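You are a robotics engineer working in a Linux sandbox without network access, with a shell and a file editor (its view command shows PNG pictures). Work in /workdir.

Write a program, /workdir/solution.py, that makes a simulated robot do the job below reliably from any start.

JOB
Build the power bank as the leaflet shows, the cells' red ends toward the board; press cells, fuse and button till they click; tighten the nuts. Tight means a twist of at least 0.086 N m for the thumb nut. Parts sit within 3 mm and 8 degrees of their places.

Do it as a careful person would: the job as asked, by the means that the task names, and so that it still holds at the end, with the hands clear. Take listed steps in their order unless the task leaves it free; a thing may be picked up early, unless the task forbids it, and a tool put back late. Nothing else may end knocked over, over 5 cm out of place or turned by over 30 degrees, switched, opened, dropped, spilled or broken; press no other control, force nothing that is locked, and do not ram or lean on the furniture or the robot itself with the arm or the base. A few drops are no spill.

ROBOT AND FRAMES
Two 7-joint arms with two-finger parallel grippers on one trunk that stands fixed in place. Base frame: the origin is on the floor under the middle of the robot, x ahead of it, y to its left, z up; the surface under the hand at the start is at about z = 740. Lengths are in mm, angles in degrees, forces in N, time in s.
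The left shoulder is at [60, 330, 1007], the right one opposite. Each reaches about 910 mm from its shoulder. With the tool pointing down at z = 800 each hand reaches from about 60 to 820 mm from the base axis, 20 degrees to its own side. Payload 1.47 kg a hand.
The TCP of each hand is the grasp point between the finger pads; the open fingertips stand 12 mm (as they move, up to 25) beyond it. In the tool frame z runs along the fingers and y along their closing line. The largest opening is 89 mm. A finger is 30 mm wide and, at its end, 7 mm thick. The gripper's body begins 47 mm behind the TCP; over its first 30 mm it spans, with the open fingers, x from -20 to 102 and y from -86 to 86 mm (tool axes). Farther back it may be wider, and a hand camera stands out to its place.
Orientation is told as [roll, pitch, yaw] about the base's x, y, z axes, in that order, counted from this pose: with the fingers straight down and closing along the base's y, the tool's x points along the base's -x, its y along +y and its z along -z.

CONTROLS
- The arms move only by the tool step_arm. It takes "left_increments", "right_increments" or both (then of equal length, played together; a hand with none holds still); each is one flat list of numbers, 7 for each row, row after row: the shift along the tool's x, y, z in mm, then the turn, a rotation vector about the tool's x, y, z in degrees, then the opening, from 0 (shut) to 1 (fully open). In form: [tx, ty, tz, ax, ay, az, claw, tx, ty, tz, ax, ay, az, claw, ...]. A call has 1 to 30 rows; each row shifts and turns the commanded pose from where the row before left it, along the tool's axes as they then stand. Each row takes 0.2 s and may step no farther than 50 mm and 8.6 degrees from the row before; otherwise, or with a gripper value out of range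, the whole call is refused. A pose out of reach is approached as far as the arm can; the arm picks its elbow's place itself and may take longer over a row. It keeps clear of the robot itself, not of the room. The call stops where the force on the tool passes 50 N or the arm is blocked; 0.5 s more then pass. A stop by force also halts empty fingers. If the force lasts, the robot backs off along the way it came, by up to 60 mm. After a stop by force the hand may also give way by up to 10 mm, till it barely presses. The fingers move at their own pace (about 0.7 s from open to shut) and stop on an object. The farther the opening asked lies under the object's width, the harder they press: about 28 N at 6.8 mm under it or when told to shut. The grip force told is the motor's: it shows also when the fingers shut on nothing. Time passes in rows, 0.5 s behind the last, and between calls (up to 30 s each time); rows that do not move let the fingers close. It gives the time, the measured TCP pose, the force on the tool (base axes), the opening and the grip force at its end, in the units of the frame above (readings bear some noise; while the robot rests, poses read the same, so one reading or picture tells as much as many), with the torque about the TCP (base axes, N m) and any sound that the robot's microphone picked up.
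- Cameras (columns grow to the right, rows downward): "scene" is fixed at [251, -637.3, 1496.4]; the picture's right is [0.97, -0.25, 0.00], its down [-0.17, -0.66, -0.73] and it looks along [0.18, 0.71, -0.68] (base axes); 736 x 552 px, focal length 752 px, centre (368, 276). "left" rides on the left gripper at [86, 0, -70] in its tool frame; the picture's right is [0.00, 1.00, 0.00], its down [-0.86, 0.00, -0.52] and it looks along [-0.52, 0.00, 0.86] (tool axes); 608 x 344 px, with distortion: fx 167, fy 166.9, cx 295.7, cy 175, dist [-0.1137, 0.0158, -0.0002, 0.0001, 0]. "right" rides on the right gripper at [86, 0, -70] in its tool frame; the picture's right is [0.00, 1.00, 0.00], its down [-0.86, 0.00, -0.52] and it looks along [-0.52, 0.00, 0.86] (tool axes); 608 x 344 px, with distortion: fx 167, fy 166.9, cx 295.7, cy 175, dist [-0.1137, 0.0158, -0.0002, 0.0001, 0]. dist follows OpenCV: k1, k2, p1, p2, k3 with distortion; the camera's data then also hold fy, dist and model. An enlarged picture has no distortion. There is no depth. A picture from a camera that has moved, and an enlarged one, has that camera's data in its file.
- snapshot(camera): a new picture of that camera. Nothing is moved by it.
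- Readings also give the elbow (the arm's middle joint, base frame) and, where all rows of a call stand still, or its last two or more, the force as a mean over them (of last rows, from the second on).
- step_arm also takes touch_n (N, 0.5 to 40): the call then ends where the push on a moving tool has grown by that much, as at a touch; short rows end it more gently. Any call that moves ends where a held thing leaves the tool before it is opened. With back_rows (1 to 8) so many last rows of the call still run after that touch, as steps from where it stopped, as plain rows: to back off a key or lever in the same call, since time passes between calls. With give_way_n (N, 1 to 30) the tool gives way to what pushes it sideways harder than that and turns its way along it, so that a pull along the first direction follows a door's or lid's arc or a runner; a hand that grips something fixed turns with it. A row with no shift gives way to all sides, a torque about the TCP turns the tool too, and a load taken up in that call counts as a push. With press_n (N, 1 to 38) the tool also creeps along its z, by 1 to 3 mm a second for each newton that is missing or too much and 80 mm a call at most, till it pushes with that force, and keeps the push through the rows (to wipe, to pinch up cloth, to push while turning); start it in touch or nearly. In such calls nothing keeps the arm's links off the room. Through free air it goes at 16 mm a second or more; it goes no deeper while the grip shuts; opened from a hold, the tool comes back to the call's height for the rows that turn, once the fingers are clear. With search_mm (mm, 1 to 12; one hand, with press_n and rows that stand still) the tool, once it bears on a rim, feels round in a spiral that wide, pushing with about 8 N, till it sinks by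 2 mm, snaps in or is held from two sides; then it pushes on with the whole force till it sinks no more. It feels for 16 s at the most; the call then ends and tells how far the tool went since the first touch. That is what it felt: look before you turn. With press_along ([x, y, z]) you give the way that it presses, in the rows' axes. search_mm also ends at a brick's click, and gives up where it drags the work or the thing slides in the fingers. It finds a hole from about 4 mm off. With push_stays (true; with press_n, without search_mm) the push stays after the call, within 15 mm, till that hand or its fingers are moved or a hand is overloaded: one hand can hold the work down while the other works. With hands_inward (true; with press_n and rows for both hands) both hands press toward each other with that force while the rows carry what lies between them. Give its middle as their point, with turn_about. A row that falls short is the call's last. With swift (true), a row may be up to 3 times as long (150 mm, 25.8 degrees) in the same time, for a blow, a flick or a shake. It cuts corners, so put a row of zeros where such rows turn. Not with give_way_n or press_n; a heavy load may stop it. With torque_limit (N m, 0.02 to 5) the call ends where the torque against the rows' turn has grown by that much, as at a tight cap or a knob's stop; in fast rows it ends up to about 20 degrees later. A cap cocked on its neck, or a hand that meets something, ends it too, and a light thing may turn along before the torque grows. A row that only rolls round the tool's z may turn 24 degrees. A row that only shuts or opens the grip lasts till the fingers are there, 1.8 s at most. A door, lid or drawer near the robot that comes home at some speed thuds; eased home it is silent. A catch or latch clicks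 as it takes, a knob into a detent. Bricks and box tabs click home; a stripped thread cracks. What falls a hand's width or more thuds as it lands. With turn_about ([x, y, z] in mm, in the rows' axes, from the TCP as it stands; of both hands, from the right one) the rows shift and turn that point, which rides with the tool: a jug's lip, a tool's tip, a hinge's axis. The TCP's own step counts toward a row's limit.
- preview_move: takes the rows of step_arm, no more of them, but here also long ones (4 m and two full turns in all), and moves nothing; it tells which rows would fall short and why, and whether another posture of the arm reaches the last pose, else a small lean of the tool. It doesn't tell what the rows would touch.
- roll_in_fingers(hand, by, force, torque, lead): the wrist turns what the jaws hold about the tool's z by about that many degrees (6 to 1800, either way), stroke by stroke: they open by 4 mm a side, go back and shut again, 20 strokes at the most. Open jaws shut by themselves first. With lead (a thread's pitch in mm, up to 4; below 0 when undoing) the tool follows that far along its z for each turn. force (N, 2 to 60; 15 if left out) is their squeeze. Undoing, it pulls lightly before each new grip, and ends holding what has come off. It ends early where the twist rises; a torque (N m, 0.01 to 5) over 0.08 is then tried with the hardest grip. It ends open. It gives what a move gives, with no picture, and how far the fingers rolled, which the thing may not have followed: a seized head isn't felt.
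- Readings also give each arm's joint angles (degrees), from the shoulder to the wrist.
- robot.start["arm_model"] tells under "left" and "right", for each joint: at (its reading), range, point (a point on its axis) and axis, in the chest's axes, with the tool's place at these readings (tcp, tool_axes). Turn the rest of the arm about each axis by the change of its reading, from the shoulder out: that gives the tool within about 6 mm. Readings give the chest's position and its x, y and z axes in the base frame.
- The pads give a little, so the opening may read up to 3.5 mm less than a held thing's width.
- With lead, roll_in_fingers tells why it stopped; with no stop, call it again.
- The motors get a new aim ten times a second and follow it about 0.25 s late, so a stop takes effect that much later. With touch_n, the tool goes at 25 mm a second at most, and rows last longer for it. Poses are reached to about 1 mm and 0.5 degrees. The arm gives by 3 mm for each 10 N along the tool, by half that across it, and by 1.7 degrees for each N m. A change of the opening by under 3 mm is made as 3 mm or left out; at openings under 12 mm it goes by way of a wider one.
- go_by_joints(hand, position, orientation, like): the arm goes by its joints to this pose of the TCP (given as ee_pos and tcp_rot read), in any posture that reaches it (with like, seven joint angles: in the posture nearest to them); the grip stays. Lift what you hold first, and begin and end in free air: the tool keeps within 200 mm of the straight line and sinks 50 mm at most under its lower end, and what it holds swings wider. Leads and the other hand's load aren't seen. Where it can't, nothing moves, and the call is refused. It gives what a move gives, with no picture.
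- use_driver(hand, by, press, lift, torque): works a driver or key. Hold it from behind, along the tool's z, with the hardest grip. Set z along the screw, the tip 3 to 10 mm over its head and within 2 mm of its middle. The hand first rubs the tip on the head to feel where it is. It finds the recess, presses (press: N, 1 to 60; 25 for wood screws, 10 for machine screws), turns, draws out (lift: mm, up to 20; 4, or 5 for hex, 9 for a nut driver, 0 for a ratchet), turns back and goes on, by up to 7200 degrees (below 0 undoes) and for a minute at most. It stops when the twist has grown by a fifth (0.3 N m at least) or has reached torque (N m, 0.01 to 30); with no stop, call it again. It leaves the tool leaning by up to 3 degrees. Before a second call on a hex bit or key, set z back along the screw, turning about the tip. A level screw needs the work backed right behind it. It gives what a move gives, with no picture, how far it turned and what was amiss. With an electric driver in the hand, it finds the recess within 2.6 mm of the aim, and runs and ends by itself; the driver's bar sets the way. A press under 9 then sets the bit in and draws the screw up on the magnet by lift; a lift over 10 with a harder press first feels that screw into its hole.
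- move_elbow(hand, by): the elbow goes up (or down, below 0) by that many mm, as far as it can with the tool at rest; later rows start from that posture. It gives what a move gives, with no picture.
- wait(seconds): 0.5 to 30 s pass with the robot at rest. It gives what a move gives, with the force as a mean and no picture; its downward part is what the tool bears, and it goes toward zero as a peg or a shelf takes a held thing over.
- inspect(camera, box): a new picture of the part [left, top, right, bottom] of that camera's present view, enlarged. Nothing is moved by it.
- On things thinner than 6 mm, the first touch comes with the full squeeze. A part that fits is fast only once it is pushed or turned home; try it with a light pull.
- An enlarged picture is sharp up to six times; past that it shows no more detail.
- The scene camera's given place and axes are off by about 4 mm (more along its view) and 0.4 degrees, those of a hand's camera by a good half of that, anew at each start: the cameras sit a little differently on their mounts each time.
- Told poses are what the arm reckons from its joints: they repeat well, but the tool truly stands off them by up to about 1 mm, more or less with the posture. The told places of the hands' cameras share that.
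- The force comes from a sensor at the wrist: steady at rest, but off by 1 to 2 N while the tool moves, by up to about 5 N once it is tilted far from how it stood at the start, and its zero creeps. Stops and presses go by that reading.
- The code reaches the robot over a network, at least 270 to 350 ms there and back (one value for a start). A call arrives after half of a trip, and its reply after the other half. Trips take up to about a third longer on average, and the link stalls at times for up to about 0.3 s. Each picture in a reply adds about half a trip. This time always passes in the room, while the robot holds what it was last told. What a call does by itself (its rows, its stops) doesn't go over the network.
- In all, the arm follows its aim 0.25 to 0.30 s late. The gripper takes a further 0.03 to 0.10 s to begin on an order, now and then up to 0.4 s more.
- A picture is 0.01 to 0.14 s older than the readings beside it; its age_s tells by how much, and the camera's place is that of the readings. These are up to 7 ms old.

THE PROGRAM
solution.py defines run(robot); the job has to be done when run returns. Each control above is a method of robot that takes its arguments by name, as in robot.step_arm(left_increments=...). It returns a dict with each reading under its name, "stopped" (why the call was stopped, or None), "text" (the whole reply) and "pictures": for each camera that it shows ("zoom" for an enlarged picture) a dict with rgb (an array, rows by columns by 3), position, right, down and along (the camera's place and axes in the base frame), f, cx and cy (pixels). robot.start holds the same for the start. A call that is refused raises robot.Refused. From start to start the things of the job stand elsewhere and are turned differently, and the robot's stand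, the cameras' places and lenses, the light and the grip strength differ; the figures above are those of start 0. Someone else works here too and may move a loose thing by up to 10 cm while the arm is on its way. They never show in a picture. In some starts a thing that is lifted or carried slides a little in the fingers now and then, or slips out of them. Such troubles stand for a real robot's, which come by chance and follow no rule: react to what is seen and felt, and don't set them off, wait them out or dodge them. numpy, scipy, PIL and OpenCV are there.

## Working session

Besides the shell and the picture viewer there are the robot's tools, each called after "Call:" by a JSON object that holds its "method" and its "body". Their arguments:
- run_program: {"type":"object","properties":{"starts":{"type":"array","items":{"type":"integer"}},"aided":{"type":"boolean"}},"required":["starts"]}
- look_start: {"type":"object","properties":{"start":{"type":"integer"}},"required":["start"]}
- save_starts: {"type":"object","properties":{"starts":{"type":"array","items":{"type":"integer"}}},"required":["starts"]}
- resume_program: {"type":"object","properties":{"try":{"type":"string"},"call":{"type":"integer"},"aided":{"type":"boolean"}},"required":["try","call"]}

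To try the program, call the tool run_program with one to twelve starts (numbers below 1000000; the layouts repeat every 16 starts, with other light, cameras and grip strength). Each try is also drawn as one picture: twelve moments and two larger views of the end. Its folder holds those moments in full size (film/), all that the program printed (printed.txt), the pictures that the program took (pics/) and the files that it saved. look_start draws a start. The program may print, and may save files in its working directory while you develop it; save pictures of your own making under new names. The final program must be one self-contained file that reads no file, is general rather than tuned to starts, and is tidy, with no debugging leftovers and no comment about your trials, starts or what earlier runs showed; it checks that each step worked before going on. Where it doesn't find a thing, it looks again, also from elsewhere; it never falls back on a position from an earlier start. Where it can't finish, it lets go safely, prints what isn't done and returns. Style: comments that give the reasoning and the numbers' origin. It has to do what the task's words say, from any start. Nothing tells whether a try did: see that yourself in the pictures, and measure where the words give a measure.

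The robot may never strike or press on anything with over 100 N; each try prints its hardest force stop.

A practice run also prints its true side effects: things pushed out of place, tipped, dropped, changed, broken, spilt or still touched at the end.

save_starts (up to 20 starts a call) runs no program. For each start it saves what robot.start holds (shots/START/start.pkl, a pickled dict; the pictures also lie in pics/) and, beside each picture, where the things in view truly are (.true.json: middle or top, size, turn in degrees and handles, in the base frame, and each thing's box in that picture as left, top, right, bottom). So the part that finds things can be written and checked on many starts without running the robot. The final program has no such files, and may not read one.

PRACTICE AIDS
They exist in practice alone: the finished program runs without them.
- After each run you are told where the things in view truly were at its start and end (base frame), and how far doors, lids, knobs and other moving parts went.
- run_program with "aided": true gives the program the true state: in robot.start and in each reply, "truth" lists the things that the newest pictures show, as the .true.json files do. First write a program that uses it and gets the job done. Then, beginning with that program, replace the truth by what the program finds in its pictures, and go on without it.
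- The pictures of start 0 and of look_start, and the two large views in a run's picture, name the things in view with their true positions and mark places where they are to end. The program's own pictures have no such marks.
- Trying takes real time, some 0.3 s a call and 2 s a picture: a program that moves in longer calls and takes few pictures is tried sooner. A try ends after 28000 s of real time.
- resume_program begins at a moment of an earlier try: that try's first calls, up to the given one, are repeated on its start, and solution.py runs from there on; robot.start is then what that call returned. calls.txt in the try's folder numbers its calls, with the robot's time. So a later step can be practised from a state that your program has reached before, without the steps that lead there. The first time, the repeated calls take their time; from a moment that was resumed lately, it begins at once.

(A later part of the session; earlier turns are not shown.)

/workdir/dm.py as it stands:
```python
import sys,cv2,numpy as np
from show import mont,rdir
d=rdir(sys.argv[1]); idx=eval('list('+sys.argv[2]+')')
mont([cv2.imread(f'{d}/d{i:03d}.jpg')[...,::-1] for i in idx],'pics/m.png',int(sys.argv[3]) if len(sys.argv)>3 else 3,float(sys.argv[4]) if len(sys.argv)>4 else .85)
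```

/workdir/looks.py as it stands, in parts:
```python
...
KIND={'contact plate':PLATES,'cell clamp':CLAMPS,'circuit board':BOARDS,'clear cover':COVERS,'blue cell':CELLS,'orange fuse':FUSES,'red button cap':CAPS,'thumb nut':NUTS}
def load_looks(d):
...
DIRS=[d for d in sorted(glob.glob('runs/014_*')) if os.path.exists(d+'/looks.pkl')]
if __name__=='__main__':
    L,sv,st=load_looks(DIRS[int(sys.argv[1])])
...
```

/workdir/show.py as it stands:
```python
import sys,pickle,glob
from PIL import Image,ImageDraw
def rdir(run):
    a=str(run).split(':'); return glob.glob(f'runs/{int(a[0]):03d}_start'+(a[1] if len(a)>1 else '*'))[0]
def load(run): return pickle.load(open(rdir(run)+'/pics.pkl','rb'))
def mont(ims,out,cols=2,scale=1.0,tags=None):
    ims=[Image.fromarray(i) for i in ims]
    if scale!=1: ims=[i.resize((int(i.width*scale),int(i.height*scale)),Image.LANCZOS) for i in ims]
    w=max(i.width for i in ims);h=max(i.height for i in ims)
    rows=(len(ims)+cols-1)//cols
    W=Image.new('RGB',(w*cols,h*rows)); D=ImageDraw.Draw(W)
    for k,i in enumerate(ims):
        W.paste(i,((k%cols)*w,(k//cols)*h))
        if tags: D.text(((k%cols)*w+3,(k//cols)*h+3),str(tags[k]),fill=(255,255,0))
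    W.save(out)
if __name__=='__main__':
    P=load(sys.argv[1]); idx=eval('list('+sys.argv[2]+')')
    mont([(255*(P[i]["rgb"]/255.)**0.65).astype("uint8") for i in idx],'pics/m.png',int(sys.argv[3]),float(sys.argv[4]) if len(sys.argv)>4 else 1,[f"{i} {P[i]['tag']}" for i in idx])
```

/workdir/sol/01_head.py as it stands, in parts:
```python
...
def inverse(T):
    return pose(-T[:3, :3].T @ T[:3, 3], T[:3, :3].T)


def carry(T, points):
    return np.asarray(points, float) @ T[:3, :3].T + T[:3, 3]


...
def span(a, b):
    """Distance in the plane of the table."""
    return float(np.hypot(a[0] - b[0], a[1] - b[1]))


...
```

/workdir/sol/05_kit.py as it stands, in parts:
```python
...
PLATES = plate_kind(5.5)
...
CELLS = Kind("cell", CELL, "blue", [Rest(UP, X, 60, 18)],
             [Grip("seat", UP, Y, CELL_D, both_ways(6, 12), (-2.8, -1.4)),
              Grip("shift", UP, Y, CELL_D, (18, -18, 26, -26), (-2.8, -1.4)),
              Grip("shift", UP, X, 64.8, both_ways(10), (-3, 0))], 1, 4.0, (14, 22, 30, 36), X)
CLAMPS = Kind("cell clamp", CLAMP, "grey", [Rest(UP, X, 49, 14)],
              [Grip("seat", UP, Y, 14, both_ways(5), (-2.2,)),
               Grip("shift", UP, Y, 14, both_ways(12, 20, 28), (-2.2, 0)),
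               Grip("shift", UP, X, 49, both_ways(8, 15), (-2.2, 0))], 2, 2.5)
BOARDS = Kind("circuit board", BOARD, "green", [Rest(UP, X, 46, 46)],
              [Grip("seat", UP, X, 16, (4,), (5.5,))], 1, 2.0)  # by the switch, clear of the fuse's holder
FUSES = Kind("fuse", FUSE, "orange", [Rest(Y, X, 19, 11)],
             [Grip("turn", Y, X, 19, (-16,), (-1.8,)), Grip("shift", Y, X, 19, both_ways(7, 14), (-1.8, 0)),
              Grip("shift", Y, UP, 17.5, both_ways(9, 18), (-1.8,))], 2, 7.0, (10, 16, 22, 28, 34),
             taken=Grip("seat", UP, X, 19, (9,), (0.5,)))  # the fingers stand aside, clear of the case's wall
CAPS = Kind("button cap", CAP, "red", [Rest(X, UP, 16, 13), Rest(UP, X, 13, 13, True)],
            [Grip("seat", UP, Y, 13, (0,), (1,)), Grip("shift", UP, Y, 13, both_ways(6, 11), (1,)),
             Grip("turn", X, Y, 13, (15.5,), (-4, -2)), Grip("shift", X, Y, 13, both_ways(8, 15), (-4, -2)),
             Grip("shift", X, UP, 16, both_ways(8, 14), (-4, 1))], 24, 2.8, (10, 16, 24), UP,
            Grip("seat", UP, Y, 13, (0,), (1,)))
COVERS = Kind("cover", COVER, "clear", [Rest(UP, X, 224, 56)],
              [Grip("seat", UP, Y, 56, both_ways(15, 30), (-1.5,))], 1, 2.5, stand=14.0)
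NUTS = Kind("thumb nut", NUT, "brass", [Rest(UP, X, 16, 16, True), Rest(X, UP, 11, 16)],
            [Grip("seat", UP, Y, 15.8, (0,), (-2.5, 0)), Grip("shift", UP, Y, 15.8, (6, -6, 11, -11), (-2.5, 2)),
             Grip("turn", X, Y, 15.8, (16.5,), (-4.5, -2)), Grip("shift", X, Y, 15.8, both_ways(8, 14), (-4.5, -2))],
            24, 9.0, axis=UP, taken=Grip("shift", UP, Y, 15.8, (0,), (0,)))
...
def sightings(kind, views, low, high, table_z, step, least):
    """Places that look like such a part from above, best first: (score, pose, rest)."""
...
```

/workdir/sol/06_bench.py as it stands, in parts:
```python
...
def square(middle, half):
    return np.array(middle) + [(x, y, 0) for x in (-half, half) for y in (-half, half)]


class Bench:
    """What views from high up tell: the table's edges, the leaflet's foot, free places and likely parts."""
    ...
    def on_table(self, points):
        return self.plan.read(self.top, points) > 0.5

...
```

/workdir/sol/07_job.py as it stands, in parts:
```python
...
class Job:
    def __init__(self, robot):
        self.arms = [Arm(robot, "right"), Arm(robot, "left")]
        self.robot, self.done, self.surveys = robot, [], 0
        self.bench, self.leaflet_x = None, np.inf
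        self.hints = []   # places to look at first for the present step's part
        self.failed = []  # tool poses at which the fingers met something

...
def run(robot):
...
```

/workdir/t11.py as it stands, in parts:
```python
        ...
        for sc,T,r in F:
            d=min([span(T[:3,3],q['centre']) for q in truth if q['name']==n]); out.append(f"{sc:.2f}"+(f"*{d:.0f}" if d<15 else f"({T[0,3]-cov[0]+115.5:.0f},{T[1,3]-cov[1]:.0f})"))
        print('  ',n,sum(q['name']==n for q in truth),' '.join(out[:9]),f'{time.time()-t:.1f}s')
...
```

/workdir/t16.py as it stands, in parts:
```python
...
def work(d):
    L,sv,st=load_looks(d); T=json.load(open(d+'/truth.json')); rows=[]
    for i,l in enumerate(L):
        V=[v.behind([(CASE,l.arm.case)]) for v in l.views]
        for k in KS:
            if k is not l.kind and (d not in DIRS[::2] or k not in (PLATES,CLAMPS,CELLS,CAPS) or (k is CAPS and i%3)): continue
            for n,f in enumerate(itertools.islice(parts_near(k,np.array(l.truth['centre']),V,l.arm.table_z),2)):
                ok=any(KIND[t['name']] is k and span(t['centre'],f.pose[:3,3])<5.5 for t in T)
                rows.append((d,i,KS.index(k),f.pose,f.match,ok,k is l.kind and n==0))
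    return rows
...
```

```bash
cd /workdir && cat > lg.sh <<'EOF'
#!/bin/bash
# lg.sh run[:start] from_step to_step
d=$(python3 -c "from show import rdir; print(rdir('$1'))")
awk -v a="${2:--1}" -v b="${3:-99}" 'BEGIN{s=-1} /^==== step/{s=$3} s>=a && s<=b' $d/log.txt | grep -v "look left\|look right" | sed -E "s/ \| (left|right) joints allow[^|]*//; s/(left|right) joints allow[^|]*//; s/\{'touch_n': 3\}/T3/; s/, / /g" | cut -c1-${W:-230}
EOF
chmod +x lg.sh; ./lg.sh 18 -1 1
```

```text
#1 t3.4 r 13  [500.2 -200.0 1039.8] [-0.1 0.0 -90.2] F [-0.3 0.1 0.3] w 88.7 J3 -5 J7 -73 
#2 t6.8 l 13  [500.3 200.1 1040.1] [0.2 0.1 89.9] F [0.0 0.0 0.3] w 88.7 J3 -56 J7 -69 
#3 t8.0 l move_elbow {'by': 300} [500.1 200.0 1040.2] [0.1 0.1 89.8] F [0.1 0.0 0.2] w 88.7 J3 -56 J7 -69 left hand out of reach approached as far as the arm can: row 1
  @ case [409.  53. 740.] leaflet 672.0 
#12 t17.8 l 17  [298.3 498.8 1000.0] [0.3 0.2 -144.7] F [0.1 0.0 -0.1] w 88.7 J3 -38 J7 29 
#13 t19.3 l move_elbow {'by': 300} [298.8 498.9 1000.0] [0.1 0.2 -144.8] F [0.2 0.0 0.1] w 88.7 J3 -20 J7 13 left hand out of reach approached as far as the arm can: row 1
#14 t22.4 r 11  [407.7 53.4 904.9] [0.1 -0.1 -12.3] F [-0.2 0.0 0.3] w 88.7 J3 12 J7 -118 
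#16 t26.1 r 12  [409.2 52.5 835.2] [-0.2 -0.3 -92.4] F [-0.5 -0.2 0.5] w 88.7 J3 1 J7 -40 
#18 t29.7 r 12  [408.6 52.6 905.2] [0.0 0.1 -172.3] F [-0.3 0.2 -0.2] w 88.7 J3 -7 J7 39 
#20 t33.4 r 12  [409.0 51.6 835.0] [-0.2 0.2 107.8] F [-0.3 -0.1 0.1] w 88.7 J3 -16 J7 115 
  @ cal fits [np.float64(0.73) np.float64(0.72) np.float64(0.72) np.float64(0.73)] [407.21  54.62 740.  ] -0.04 
#22 t43.3 r 11  [380.7 77.9 824.1] [0.1 0.1 -179.9] F [-0.1 -0.2 0.3] w 0.0 J3 -3 J7 51 
#23 t46.6 r 14 T3 [381.1 79.4 801.2] [0.1 0.1 -180.0] F [0.2 -0.3 1.0] w 0.0 J3 -3 J7 51 | stopped in row 12 (right hand): TOUCH
#24 t47.8 r 1  [381.0 79.0 824.7] [0.0 0.1 -180.0] F [-0.1 0.1 0.5] w 0.0 J3 -3 J7 51 
  @ calibrated right 739.7 [-0.25 -0.45  0.6   0.11 -0.    0.  ] [407.2   54.71 739.7   -0.04  -0.01  -0.08] 
#25 t56.0 r 19  [300.5 -500.6 998.7] [-0.2 -0.3 145.3] F [-0.2 0.2 0.3] w 0.0 J3 -38 J7 27 
#26 t57.6 r move_elbow {'by': 300} [300.6 -500.5 998.3] [-0.2 -0.4 145.3] F [-0.1 0.4 0.3] w 0.0 J3 -17 J7 10 right hand out of reach approached as far as the arm can: row 1
#27 t61.8 l 16  [408.0 54.4 835.3] [0.0 -0.1 -98.2] F [-0.1 0.1 0.0] w 88.7 J3 37 J7 126 
#28 t62.9 l move_elbow {'by': 300} [408.0 54.7 835.4] [0.0 -0.1 -98.2] F [0.0 0.1 0.0] w 88.7 J3 37 J7 126 left hand out of reach approached as far as the arm can: row 1
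#30 t66.6 l 12  [407.3 54.9 905.7] [0.2 0.2 -178.5] F [0.1 0.1 0.1] w 88.7 J3 39 J7 39 
#31 t67.7 l move_elbow {'by': 300} [407.2 54.8 905.5] [0.2 0.1 -178.4] F [0.0 0.0 0.0] w 88.7 J3 39 J7 39 left hand out of reach approached as far as the arm can: row 1
#33 t71.4 l 12  [406.2 54.7 835.0] [0.2 -0.1 101.6] F [0.1 0.3 0.1] w 88.7 J3 38 J7 -34 
#34 t72.5 l move_elbow {'by': 300} [406.3 54.7 835.2] [0.1 -0.1 101.7] F [0.1 0.3 0.2] w 88.7 J3 38 J7 -34 left hand out of reach approached as far as the arm can: row 1
#36 t76.2 l 12  [407.6 54.5 904.6] [0.1 -0.3 21.2] F [0.0 0.1 0.2] w 88.7 J3 41 J7 -121 
#37 t77.3 l move_elbow {'by': 300} [407.5 54.4 904.5] [0.1 -0.2 21.2] F [0.1 0.1 0.2] w 88.7 J3 41 J7 -121 left hand out of reach approached as far as the arm can: row 1
  @ cal fits [np.float64(0.66) np.float64(0.71) np.float64(0.72) np.float64(0.66)] [409.27  55.21 740.  ] 0.23 
#39 t88.2 l 21  [383.1 79.2 824.3] [0.0 -0.2 -179.6] F [0.2 -0.1 0.1] w 0.0 J3 39 J7 40 
#40 t89.4 l move_elbow {'by': 300} [383.2 79.3 824.4] [0.0 -0.2 -179.7] F [0.1 0.0 0.2] w 0.0 J3 39 J7 40 left hand out of reach approached as far as the arm can: row 1
#41 t92.5 l 14 T3 [382.4 79.6 801.7] [0.1 0.2 -179.6] F [0.4 -0.1 0.7] w 0.0 J3 44 J7 45 | stopped in row 12 (left hand): TOUCH
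#42 t93.5 l 1  [382.6 79.6 824.9] [0.1 0.2 -179.7] F [0.1 0.0 0.2] w 0.0 J3 46 J7 41 
  @ calibrated left 740.2 [ 0.89 -0.18  0.81 -0.35  0.09  0.07] [408.97  55.2  740.2   -0.03  -0.01   0.16] 
==== step 0 contact plate call 42 t93.5 cpu 23
#43 t103.5 l 7  [191.1 76.9 855.5] [0.1 0.1 164.9] F [0.2 -0.2 0.3] w 88.7 J3 44 J7 23 
#44 t105.2 l move_elbow {'by': 300} [190.5 76.3 854.8] [0.1 0.0 165.0] F [0.4 0.1 0.1] w 88.7 J3 5 J7 45 left hand out of reach approached as far as the arm can: row 1
#46 t107.3 l 4  [274.1 53.7 855.3] [0.1 0.0 165.0] F [0.0 0.0 0.1] w 88.7 J3 0 J7 37 
  @ spot contact plate [278.54  54.77 755.31  -0.     0.01   0.16] 0.87 [d001]
  @ spot contact plate [278.54  54.77 755.31  -0.     0.01   0.16] 0.87 [d002]
  @ plan left seat 6.47 12.5 [278.54  54.77 785.48] -179.84 
#48 t112.5 l 3  [278.8 54.9 825.0] [-0.2 0.0 -179.9] F [0.0 -0.1 0.5] w 12.2 J3 2 J7 52 
  @ measure [278.55  54.81 755.15  -0.06   0.07   0.17] 0.82 [d003]
  @ last word [278.61  54.81 755.15  -0.06   0.08   0.16] 
  @ plan left seat 6.47 12.5 [278.65  54.85 785.32] -179.84 
#50 t114.8 l 1  [279.1 54.9 820.4] [-0.3 -0.1 -179.9] F [0.3 0.2 0.3] w 12.2 J3 2 J7 52 
#51 t117.9 l 11 T3 [278.5 54.4 785.5] [0.2 -0.2 -179.9] F [0.3 0.1 0.3] w 12.2 J3 2 J7 51 
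#52 t119.1 l 1  [278.5 54.4 785.6] [0.2 -0.2 -179.9] F [0.3 0.2 0.4] w 2.7 J3 2 J7 51 
#53 t120.6 l 3  [278.4 55.0 842.5] [0.3 -0.2 -179.9] F [0.3 0.0 0.1] w 2.7 J3 2 J7 51 
#54 t122.4 l 5  [409.1 9.5 842.6] [-0.3 0.2 -179.9] F [0.2 0.3 -0.1] w 2.7 J3 -1 J7 43 
  @ in hand [   0.21   -0.     30.45 -180.      0.      0.19] [   0.17    0.49   31.   -179.66    0.94   -0.95] 0.81 [d004]
  @ sight [408.88  55.18 740.17  -0.07  -0.02   0.09] 0.7 [0.03 0.02 0.04] [d005]
#56 t124.5 l 1  [408.6 10.3 839.0] [0.3 0.6 179.6] F [0.4 -0.1 0.2] w 2.7 J3 -1 J7 42 
#57 t128.9 l 18 T3 [408.4 9.9 793.0] [0.3 0.6 179.6] F [0.2 0.2 0.6] w 2.7 J3 -4 J7 41 | stopped in row 18 (left hand): TOUCH
  @ lowered -0.62 [-0.03  0.31  0.62] 
#58 t130.2 l 1  [408.4 9.9 792.9] [0.3 0.6 179.6] F [0.3 0.3 0.3] w 12.9 J3 -4 J7 41 
#59 t131.4 l 2  [408.7 9.9 824.9] [0.4 0.6 179.6] F [0.3 0.1 -0.1] w 12.9 J3 -4 J7 41 
#60 t132.7 l 2  [409.0 9.8 839.7] [0.2 0.0 179.6] F [0.3 0.1 0.2] w 88.4 J3 -4 J7 41 
  @ sight [409.05  55.59 740.4   -0.09  -0.01   0.1 ] 0.7 [0.04 0.01 0.07] [d006]
  @ check [-0.54  0.24 -0.11 -0.   -0.18 -0.43] 0.93 0.77 [d007]
==== step 1 contact plate call 61 t132.7 cpu 32
#62 t137.8 l 16  [301.3 501.0 999.6] [0.2 0.0 -145.2] F [0.1 0.0 0.2] w 88.4 J3 -35 J7 24 
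#63 t143.1 r 18  [231.6 61.2 854.4] [0.2 0.1 -120.0] F [-0.4 0.2 0.5] w 88.7 J3 34 J7 8 
#65 t146.0 r 4  [273.2 136.0 855.1] [0.2 0.1 -120.0] F [-0.2 0.3 0.3] w 88.7 J3 31 J7 14 
  @ spot contact plate [277.14 134.76 754.73   0.01  -0.02   0.02] 0.83 [d008]
  @ spot contact plate [277.14 134.76 754.73   0.01  -0.02   0.02] 0.83 [d009]
  @ plan right seat 6.8 12.5 [277.12 134.76 784.9 ] -179.98 
#67 t152.0 r 9  [276.8 134.3 824.4] [0.2 -0.1 -179.8] F [-0.6 -0.2 0.0] w 12.9 J3 21 J7 72 
  @ measure [277.3  135.   755.15  -0.01  -0.01  -0.01] 0.58 [d010]
  @ last word [277.3  135.02 755.14  -0.02  -0.01  -0.04] 
  @ plan right seat 6.52 12.5 [277.3  135.03 785.31] 179.96 
#69 t154.4 r 1  [277.2 135.4 819.9] [0.3 -0.1 179.8] F [-0.3 0.2 0.3] w 12.9 J3 21 J7 73 
#70 t157.4 r 11 T3 [277.5 134.6 785.0] [-0.2 0.0 179.8] F [-0.1 0.2 0.5] w 12.9 J3 19 J7 74 
#71 t158.7 r 1  [277.5 134.6 785.2] [-0.2 0.0 179.8] F [0.1 0.1 0.4] w 2.7 J3 19 J7 74 
#72 t160.1 r 3  [277.2 134.9 842.1] [-0.2 -0.1 179.8] F [-0.5 0.4 -0.1] w 2.7 J3 21 J7 71 
#73 t161.9 r 5  [408.1 79.7 842.5] [-0.2 0.0 179.8] F [-0.1 0.2 -0.2] w 2.7 J3 17 J7 55 
  @ in hand [ -0.2   -0.    30.06 180.    -0.    -0.01] [ -0.28  -0.47  31.5  179.35   0.88   1.5 ] 0.9 [d011]
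  @ sight [407.19  55.22 739.68  -0.06  -0.02  -0.19] 0.7 [0.03 0.02 0.05] [d012]
#75 t164.2 r 1  [406.8 78.9 839.2] [-0.5 1.1 -179.7] F [-0.3 0.1 0.3] w 2.7 J3 16 J7 56 
#76 t168.8 r 18 T3 [407.0 78.6 792.7] [-0.5 1.0 -179.2] F [0.1 0.1 0.6] w 2.7 J3 15 J7 57 | stopped in row 18 (right hand): TOUCH
  @ lowered -0.85 [-0.02  0.07  0.85] 
#77 t170.0 r 1  [407.0 78.6 792.6] [-0.5 1.0 -179.2] F [0.0 0.1 0.2] w 12.9 J3 15 J7 57 
#78 t171.2 r 2  [406.8 78.8 824.5] [-0.5 1.1 -179.2] F [-0.3 0.1 0.3] w 12.9 J3 16 J7 56 
#79 t173.0 r 2  [406.6 78.9 840.0] [0.0 0.0 -179.2] F [-0.2 -0.1 0.0] w 88.7 J3 17 J7 55 
  @ sight [407.26  54.8  739.66  -0.1   -0.06  -0.1 ] 0.73 [0.03 0.02 0.05] [d013]
  @ check [-0.6  -0.03 -0.04 -0.01  0.02  0.77] 0.91 0.77 [d014]
```

```bash
cd /workdir && ./lg.sh 18 2 3; python3 dm.py 18 '[3,4,5,7,10,11,15,16,17,18,19,20]' 3 .9
```

```text
==== step 2 contact plate call 80 t173.0 cpu 38
#81 t176.5 r 8  [320.8 -170.5 854.6] [-0.1 -0.2 -150.2] F [-0.5 0.2 0.3] w 88.7 J3 9 J7 -2 
#83 t178.5 r 4  [396.9 -128.0 854.7] [-0.1 -0.3 -150.3] F [0.0 -0.1 0.4] w 88.7 J3 10 J7 0 
  @ spot contact plate [ 393.98 -129.41  742.02   47.04   96.07   96.04] 0.39 [d015]
  @ spot contact plate [ 393.98 -129.41  742.02   47.04   96.07   96.04] 0.39 [d016]
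  @ spot contact plate [ 383.45 -141.25  754.52    0.      0.    127.45] 0.36 [d017]
  @ spot contact plate [ 383.45 -141.25  754.52    0.      0.    127.45] 0.36 [d018]
  @ plan right seat 13.19 12.5 [ 383.45 -141.25  787.68] 127.45 
#85 t192.4 r 12  [383.5 -141.8 824.3] [0.0 0.1 127.7] F [0.1 -0.1 0.2] w 12.9 J3 14 J7 82 
  @ measure [ 383.84 -142.21  754.26    0.02   -0.01  126.9 ] 0.23 [d019]
  @ SETBACK it is no longer where it was 
#87 t197.0 r 12  [308.6 -184.8 854.6] [0.0 0.3 -150.1] F [-0.4 0.2 0.2] w 88.4 J3 3 J7 -1 
#89 t199.1 r 4  [383.5 -140.7 855.0] [0.0 0.1 -150.1] F [-0.2 -0.1 0.0] w 88.4 J3 3 J7 -0 
  @ spot contact plate [ 394.01 -129.73  741.12   46.89   96.18   96.13] 0.41 [d020]
  @ spot contact plate [ 394.01 -129.73  741.12   46.89   96.18   96.13] 0.41 [d021]
  @ spot contact plate [ 377.48 -142.29  740.84   83.12  -40.87  -40.86] 0.31 [d022]
  @ spot contact plate [ 377.48 -142.29  740.84   83.12  -40.87  -40.86] 0.31 [d023]
  @ spot contact plate [ 412.05 -122.16  754.69   -0.     -0.    -52.21] 0.03 [d024]
  @ spot contact plate [ 412.05 -122.16  754.69   -0.     -0.    -52.21] 0.03 [d025]
  @ spot contact plate [ 376.6  -118.5   754.69   -0.01   -0.     37.53] 0.18 [d026]
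  @ spot contact plate [ 376.6  -118.5   754.69   -0.01   -0.     37.53] 0.18 [d027]
#91 t215.8 r 11  [399.7 -200.0 1040.4] [0.3 0.1 -90.0] F [-0.2 -0.1 0.3] w 88.4 J3 -11 J7 -65 
#92 t220.0 l 17  [401.1 199.4 1040.5] [0.1 -0.2 90.1] F [0.2 0.0 0.2] w 88.4 J3 -35 J7 -54 
#101 t231.6 r 17  [299.8 -500.3 1000.8] [-0.1 -0.2 145.1] F [-0.3 0.3 0.1] w 88.4 J3 -18 J7 11 
#102 t235.1 l 13  [333.9 -70.2 855.0] [0.2 0.0 119.9] F [0.4 -0.1 0.4] w 88.4 J3 -16 J7 -8 
#104 t237.1 l 4  [275.0 -138.1 855.3] [-0.2 0.2 119.8] F [0.2 -0.1 0.1] w 88.4 J3 -15 J7 1 
  @ spot contact plate [ 378.97 -142.28  741.58   83.3   -40.36  -40.38] 0.34 [d028]
  @ spot contact plate [ 378.97 -142.28  741.58   83.3   -40.36  -40.38] 0.34 [d029]
  @ spot contact plate [ 394.17 -127.9   741.1    46.51   96.61   96.57] 0.39 [d030]
  @ spot contact plate [ 394.17 -127.9   741.1    46.51   96.61   96.57] 0.39 [d031]
  @ spot contact plate [ 377.83 -127.42  741.48   86.4    29.7    29.66] 0.33 [d032]
  @ spot contact plate [ 377.83 -127.42  741.48   86.4    29.7    29.66] 0.33 [d033]
  @ spot contact plate [ 395.19 -155.24  755.27   -0.01   -0.01   37.96] 0.2 [d034]
  @ spot contact plate [ 395.19 -155.24  755.27   -0.01   -0.01   37.96] 0.2 [d035]
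#106 t252.6 l 4  [350.8 -53.9 855.1] [-0.1 0.1 120.1] F [0.3 -0.3 0.3] w 88.4 J3 -19 J7 -11 
#108 t254.7 l 4  [292.1 -122.3 854.3] [-0.1 0.1 120.1] F [0.2 0.0 0.2] w 88.4 J3 -14 J7 -0 
  @ spot contact plate [ 395.3  -129.69  741.42   47.12   96.07   95.98] 0.35 [d036]
  @ spot contact plate [ 395.3  -129.69  741.42   47.12   96.07   95.98] 0.35 [d037]
  @ spot contact plate [ 377.91 -140.92  741.66   46.95   96.16   96.15] 0.24 [d038]
  @ spot contact plate [ 377.91 -140.92  741.66   46.95   96.16   96.15] 0.24 [d039]
  @ spot contact plate [ 376.74 -125.3   741.68   84.52   36.51   36.51] 0.19 [d040]
  @ spot contact plate [ 376.74 -125.3   741.68   84.52   36.51   36.51] 0.19 [d041]
  @ spot contact plate [ 395.43 -155.05  755.21    0.01   -0.   -141.87] 0.17 [d042]
  @ spot contact plate [ 395.43 -155.05  755.21    0.01   -0.   -141.87] 0.17 [d043]
#110 t268.9 l 19  [299.4 500.0 999.6] [-0.1 -0.1 -145.0] F [0.4 -0.1 0.1] w 88.4 J3 -42 J7 33 
#111 t270.6 l move_elbow {'by': 300} [299.9 500.0 1000.0] [-0.2 -0.1 -145.0] F [0.1 -0.1 0.2] w 88.4 J3 -15 J7 9 left hand out of reach approached as far as the arm can: row 1
#112 t274.8 r 16  [235.2 19.4 854.4] [-0.2 -0.2 -120.2] F [-0.2 -0.1 0.3] w 88.4 J3 27 J7 1 
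#114 t276.9 r 4  [324.9 2.8 854.8] [0.2 -0.1 -120.0] F [0.0 -0.5 0.4] w 88.4 J3 21 J7 -8 
  @ spot contact plate [277.13  94.65 754.89   0.02  -0.    -0.09] 0.71 [d044]
  @ spot contact plate [277.13  94.65 754.89   0.02  -0.    -0.09] 0.71 [d045]
  @ plan right seat 0.25 12.5 [277.13  94.64 788.06] 179.91 
#116 t282.9 r 9  [276.8 94.5 824.0] [-0.1 0.1 179.9] F [0.1 -0.3 0.7] w 11.9 J3 21 J7 69 
  @ measure [276.96  95.1  754.6   -0.07   0.08  -0.05] 0.35 [d046]
  @ last word [276.94  95.11 754.6   -0.08   0.09  -0.06] 
  @ plan right seat 0.25 12.5 [276.99  95.16 787.77] 179.94 
#118 t285.3 r 1  [277.0 94.5 820.0] [-0.1 0.1 180.0] F [-0.1 -0.3 1.0] w 11.9 J3 21 J7 69 
#119 t288.2 r 10 T3 [276.8 95.5 787.8] [0.4 0.0 180.0] F [-0.2 -0.3 0.5] w 11.9 J3 19 J7 71 
#120 t289.4 r 1  [276.9 95.6 788.1] [0.4 0.0 180.0] F [-0.2 -0.4 0.8] w 2.7 J3 19 J7 71 
#121 t290.8 r 3  [276.8 96.1 845.5] [0.4 -0.1 180.0] F [0.0 -0.4 0.5] w 2.7 J3 21 J7 68 
#122 t292.7 r 5  [407.4 149.0 845.6] [0.0 -0.1 180.0] F [0.0 -0.5 0.4] w 2.7 J3 17 J7 61 
  @ in hand [   0.04    0.     33.5  -180.     -0.     -0.14] [ -0.04  -0.31  34.77 178.74   1.16   1.94] 0.73 [d047]
  @ sight [406.96  54.55 740.25  -0.13  -0.07  -0.09] 0.75 [0.05 0.02 0.08] [d048]
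#124 t294.6 r 1  [406.1 147.8 841.3] [-1.2 1.2 -179.6] F [0.0 -0.3 0.4] w 2.7 J3 16 J7 61 
#125 t298.9 r 17 T3 [406.5 148.2 801.7] [-1.2 1.2 -179.6] F [-0.1 0.1 0.4] w 2.7 J3 16 J7 62 
  @ lowered -0.5 [ 0.28 -0.62 -4.5 ] 
#126 t300.1 r 1  [406.7 148.1 801.9] [-1.2 1.2 -179.1] F [0.2 -0.1 1.1] w 12.9 J3 16 J7 61 
#127 t301.1 r 1  [405.9 148.0 824.1] [-1.2 1.2 -179.1] F [-0.1 -0.3 0.6] w 12.9 J3 16 J7 61 
#128 t302.9 r 2  [407.2 148.9 839.6] [0.0 0.1 -179.1] F [-0.5 -0.4 0.3] w 88.7 J3 16 J7 60 
  @ sight [407.29  55.35 740.    -0.17  -0.07  -0.07] 0.72 [0.04 0.02 0.07] [d049]
  @ check [-0.62  0.02 -0.01 -0.    0.1  -0.37] 0.9 0.78 [d050]
==== step 3 cell call 129 t302.9 cpu 95
#130 t308.7 r 20  [298.1 -499.8 1000.3] [-0.1 0.2 145.1] F [-0.5 0.1 0.4] w 88.7 J3 -27 J7 18 
```

View /workdir/pics/m.png

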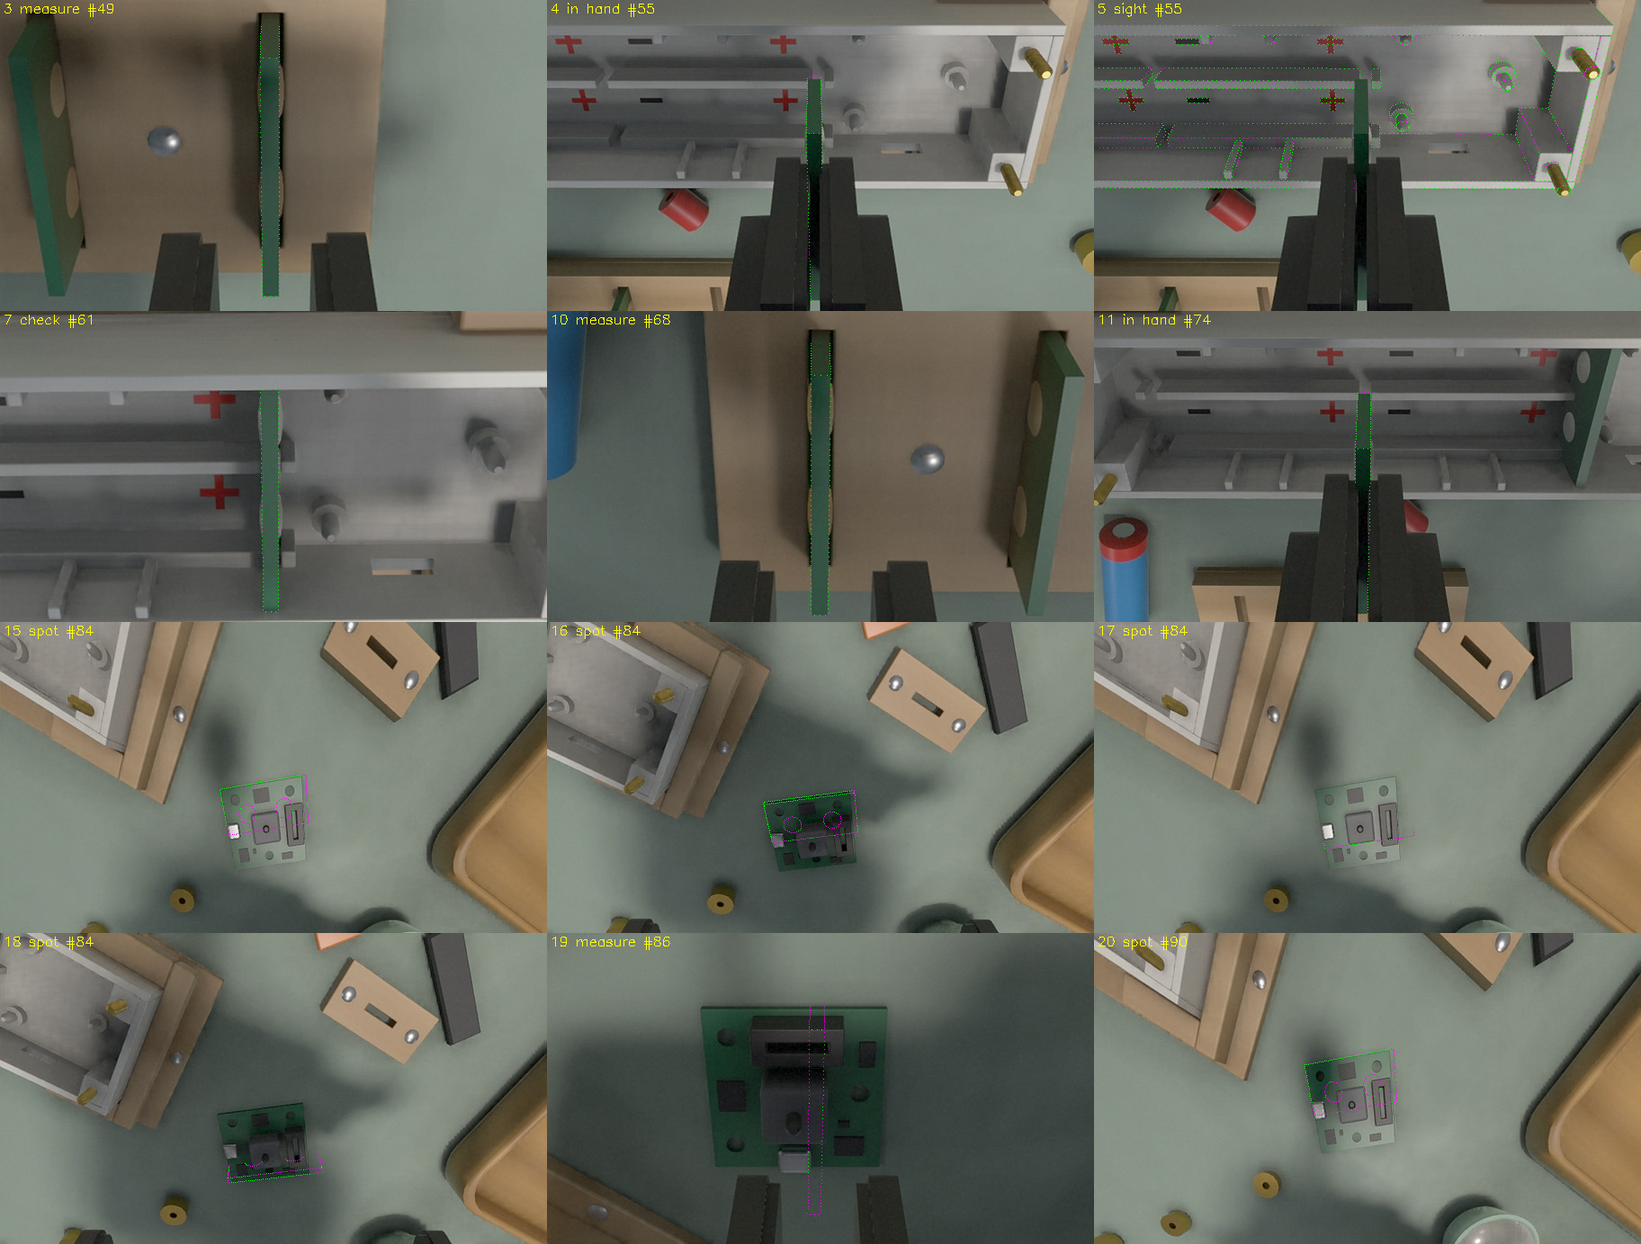

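```bash
cd /workdir && cat > t18.py <<'EOF'
from looks import *
import multiprocessing as mp
KS=[PLATES,CELLS,CLAMPS,BOARDS,FUSES,CAPS,COVERS,NUTS]
def work(d):
    L,sv,st=load_looks(d); T=json.load(open(d+'/truth.json')); b=Bench(sv); out=[]
    case=st['arms'][0]['case']
    for k in KS:
        if len(sys.argv)>1 and k.name not in sys.argv[1].split(','): continue
        row=[]
        found=[]
        for sc,P,rest in sightings(k,b.views,b.LOW,b.HIGH,740,2,.45):
            p=P[:3,3]
            if not b.on_table(square(p,8)).any() or any(span(p,q)<=15 for q in found) or p[0]>st['leaflet_x']-5: continue
            found.append(p)
            n=min(T,key=lambda t:span(t['centre'],p)); ds=span(n['centre'],p); c=carry(inverse(case),p)
            row.append(f"{sc:.2f}"+('*' if KIND[n['name']] is k and ds<14 else f"({n['name'].split()[-1]}{ds:.0f})" if ds<40 else f'({c[0]:.0f},{c[1]:.0f})')+('' if rest is k.rests[0] else "'"))
        out.append((k.name,d[-2:],' '.join(row[:9])))
    return out
if __name__=='__main__':
    with mp.Pool(2) as p: R=sum(p.map(work,DIRS,1),[])
    for r in sorted(R): print(*r)
EOF
export OPENBLAS_NUM_THREADS=1; time python3 t18.py
```

```text
button cap 17 1.22* 0.81(cell29)' 0.80(cell26) 0.80(cell27) 0.77(cell28)'
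button cap 19 1.23* 0.80(cell27) 0.80(cell27)' 0.79(cell32)' 0.73(cell26)
button cap 22 1.19* 1.06(cell27) 0.86(cell28)' 0.82(cell29) 0.80(cell32)'
button cap 26 1.18* 1.02(cell27) 0.91(cell27) 0.90(cell25)' 0.77(cell26)
button cap 28 1.20* 0.95(cell26) 0.79(cell26) 0.76(cell27) 0.71(cell28)' 0.56(-149,-400)'
button cap 29 1.22* 0.96(cell26) 0.90(cell26) 0.87(cell26) 0.82(cell28)
button cap 31 1.13* 1.02(cell25) 0.78(cell29)' 0.75(cell27) 0.74(cell29)
cell 17 1.14* 1.12* 1.11* 0.99* 0.52(cell24) 0.51(cell27) 0.49(cell25) 0.47(cell33)
cell 19 1.15* 1.13* 1.12* 1.06* 0.52(cell23) 0.52(cell32) 0.52(cell28) 0.48(cell25)
cell 22 1.15* 1.14* 1.12* 1.04* 0.53(cell33) 0.52(cell26) 0.50(cell24) 0.48(cell29) 0.46(cell32)
cell 26 1.16* 1.14* 1.09* 1.05* 0.49(cell34) 0.47(cell33) 0.46(cell26) 0.46(cell25) 0.45(cell35)
cell 28 1.15* 1.15* 1.09* 1.08* 0.54(cell34) 0.51(cell26) 0.49(cell34) 0.48(cell34) 0.47(cell25)
cell 29 1.14* 1.13* 1.09* 1.08* 0.50(cell26) 0.49(cell23) 0.47(cell34) 0.47(cell32) 0.46(cell25)
cell 31 1.14* 1.05* 1.02* 0.90* 0.51(cell26)
cell clamp 17 1.17* 1.14* 0.96(117,78) 0.68(board6) 0.64(116,-74) 0.60(nut24)
cell clamp 19 1.14* 1.04* 0.98(117,73)
cell clamp 22 1.14* 1.09* 0.99(117,73) 0.70(board1) 0.66(117,-73)
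cell clamp 26 1.10* 1.04* 1.00(116,73) 0.68(116,-73) 0.67(-224,-5)
cell clamp 28 1.20* 1.16* 0.99(116,73) 0.65(114,-73) 0.65(-69,-339)
cell clamp 29 1.12* 1.09* 0.99(118,72) 0.62(116,-74)
cell clamp 31 1.18* 1.15* 1.01(116,74) 0.80(-64,-497) 0.69(114,-76) 0.64(-66,-427) 0.64(-77,-321)
circuit board 17 0.86*
circuit board 19 0.71*
circuit board 22 
circuit board 26 0.68*
circuit board 28 0.85*
circuit board 29 0.72*
circuit board 31 0.84*
contact plate 17 0.93* 0.85(board13)' 0.79* 0.72* 0.71(board17) 0.65(board34) 0.47(plate26)
contact plate 19 0.89* 0.83* 0.75(board12)' 0.65* 0.58(board10) 0.46(plate30) 0.45(plate19)
contact plate 22 0.71* 0.69* 0.54* 0.47(board11)'
contact plate 26 0.81(board13)' 0.61* 0.53*
contact plate 28 0.77(board13)' 0.75* 0.74* 0.63(board11)' 0.55(board30)
contact plate 29 0.97* 0.92* 0.71* 0.67(board13)' 0.59(board13) 0.47(plate26)
contact plate 31 0.89* 0.83* 0.78* 0.71(board11)' 0.64(board13)' 0.48(plate28) 0.46(plate20)
cover 17 1.14*
cover 19 1.18* 0.47(117,113) 0.46(117,-115)
cover 22 1.16* 0.47(cap38)
cover 26 1.17*
cover 28 1.16* 0.47(118,-111) 0.45(117,113)
cover 29 1.15* 0.47(122,110)
cover 31 1.16* 0.48(118,116) 0.45(115,-110)
fuse 17 1.12* 0.51(-128,-280)
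fuse 19 1.13* 0.63(13,-345) 0.62(-115,-289) 0.59(13,-323) 0.56(225,-319) 0.55(227,-345)
fuse 22 1.19* 0.58(233,-309) 0.54(-125,-371) 0.52(233,-399)
fuse 26 1.19* 0.54(-122,-373) 0.50(-154,-295) 0.48(-124,-285)
fuse 28 1.12* 0.71(-117,-376) 0.63(13,-395) 0.60(14,-319) 0.60(-116,-290) 0.58(227,-395) 0.56(15,-345) 0.55(226,-317) 0.55(15,-371)
fuse 29 1.09* 0.60(232,-314) 0.56(232,-350) 0.49(-124,-282)
fuse 31 1.13* 0.71(14,-496) 0.69(134,-500) 0.69(220,-500) 0.68(182,-500) 0.68(66,-500) 0.68(-116,-467) 0.66(38,-500) 0.65(12,-472)
thumb nut 17 1.27(-98,-93) 1.24* 1.19*' 1.19* 0.72(222,-301)' 0.66(22,-288)' 0.58(204,-289)'
thumb nut 19 1.23(59,-241) 1.21* 1.16*' 1.10*' 0.75(33,-285)' 0.70(67,-285)' 0.69(51,-285)' 0.68(129,-285)' 0.68(105,-285)'
thumb nut 22 1.25* 1.25(-177,-59)' 1.24* 1.21*' 0.74(29,-287)' 0.70(151,-289)' 0.69(203,-289)' 0.66(183,-289)' 0.65(125,-287)'
thumb nut 26 1.27* 1.27(58,23) 1.21* 1.20* 0.73(28,-287)' 0.66(204,-289)'
thumb nut 28 1.24(110,-157) 1.17*' 1.16*' 1.14*' 0.76(124,-287)' 0.74(204,-289)' 0.73(32,-287)' 0.71(56,-287)' 0.56(164,-291)
thumb nut 29 1.22* 1.21* 1.19(-70,-70) 1.17*' 0.71(24,-288)' 0.65(206,-288)' 0.63(52,-286)' 0.61(78,-286)' 0.58(nut34)'
thumb nut 31 1.25* 1.20(-103,-89) 1.19* 1.17*' 0.72(167,-288)' 0.59(201,-288)' 0.48(223,-300)
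real	1m20.852s
user	2m9.857s
sys	0m5.695s
```

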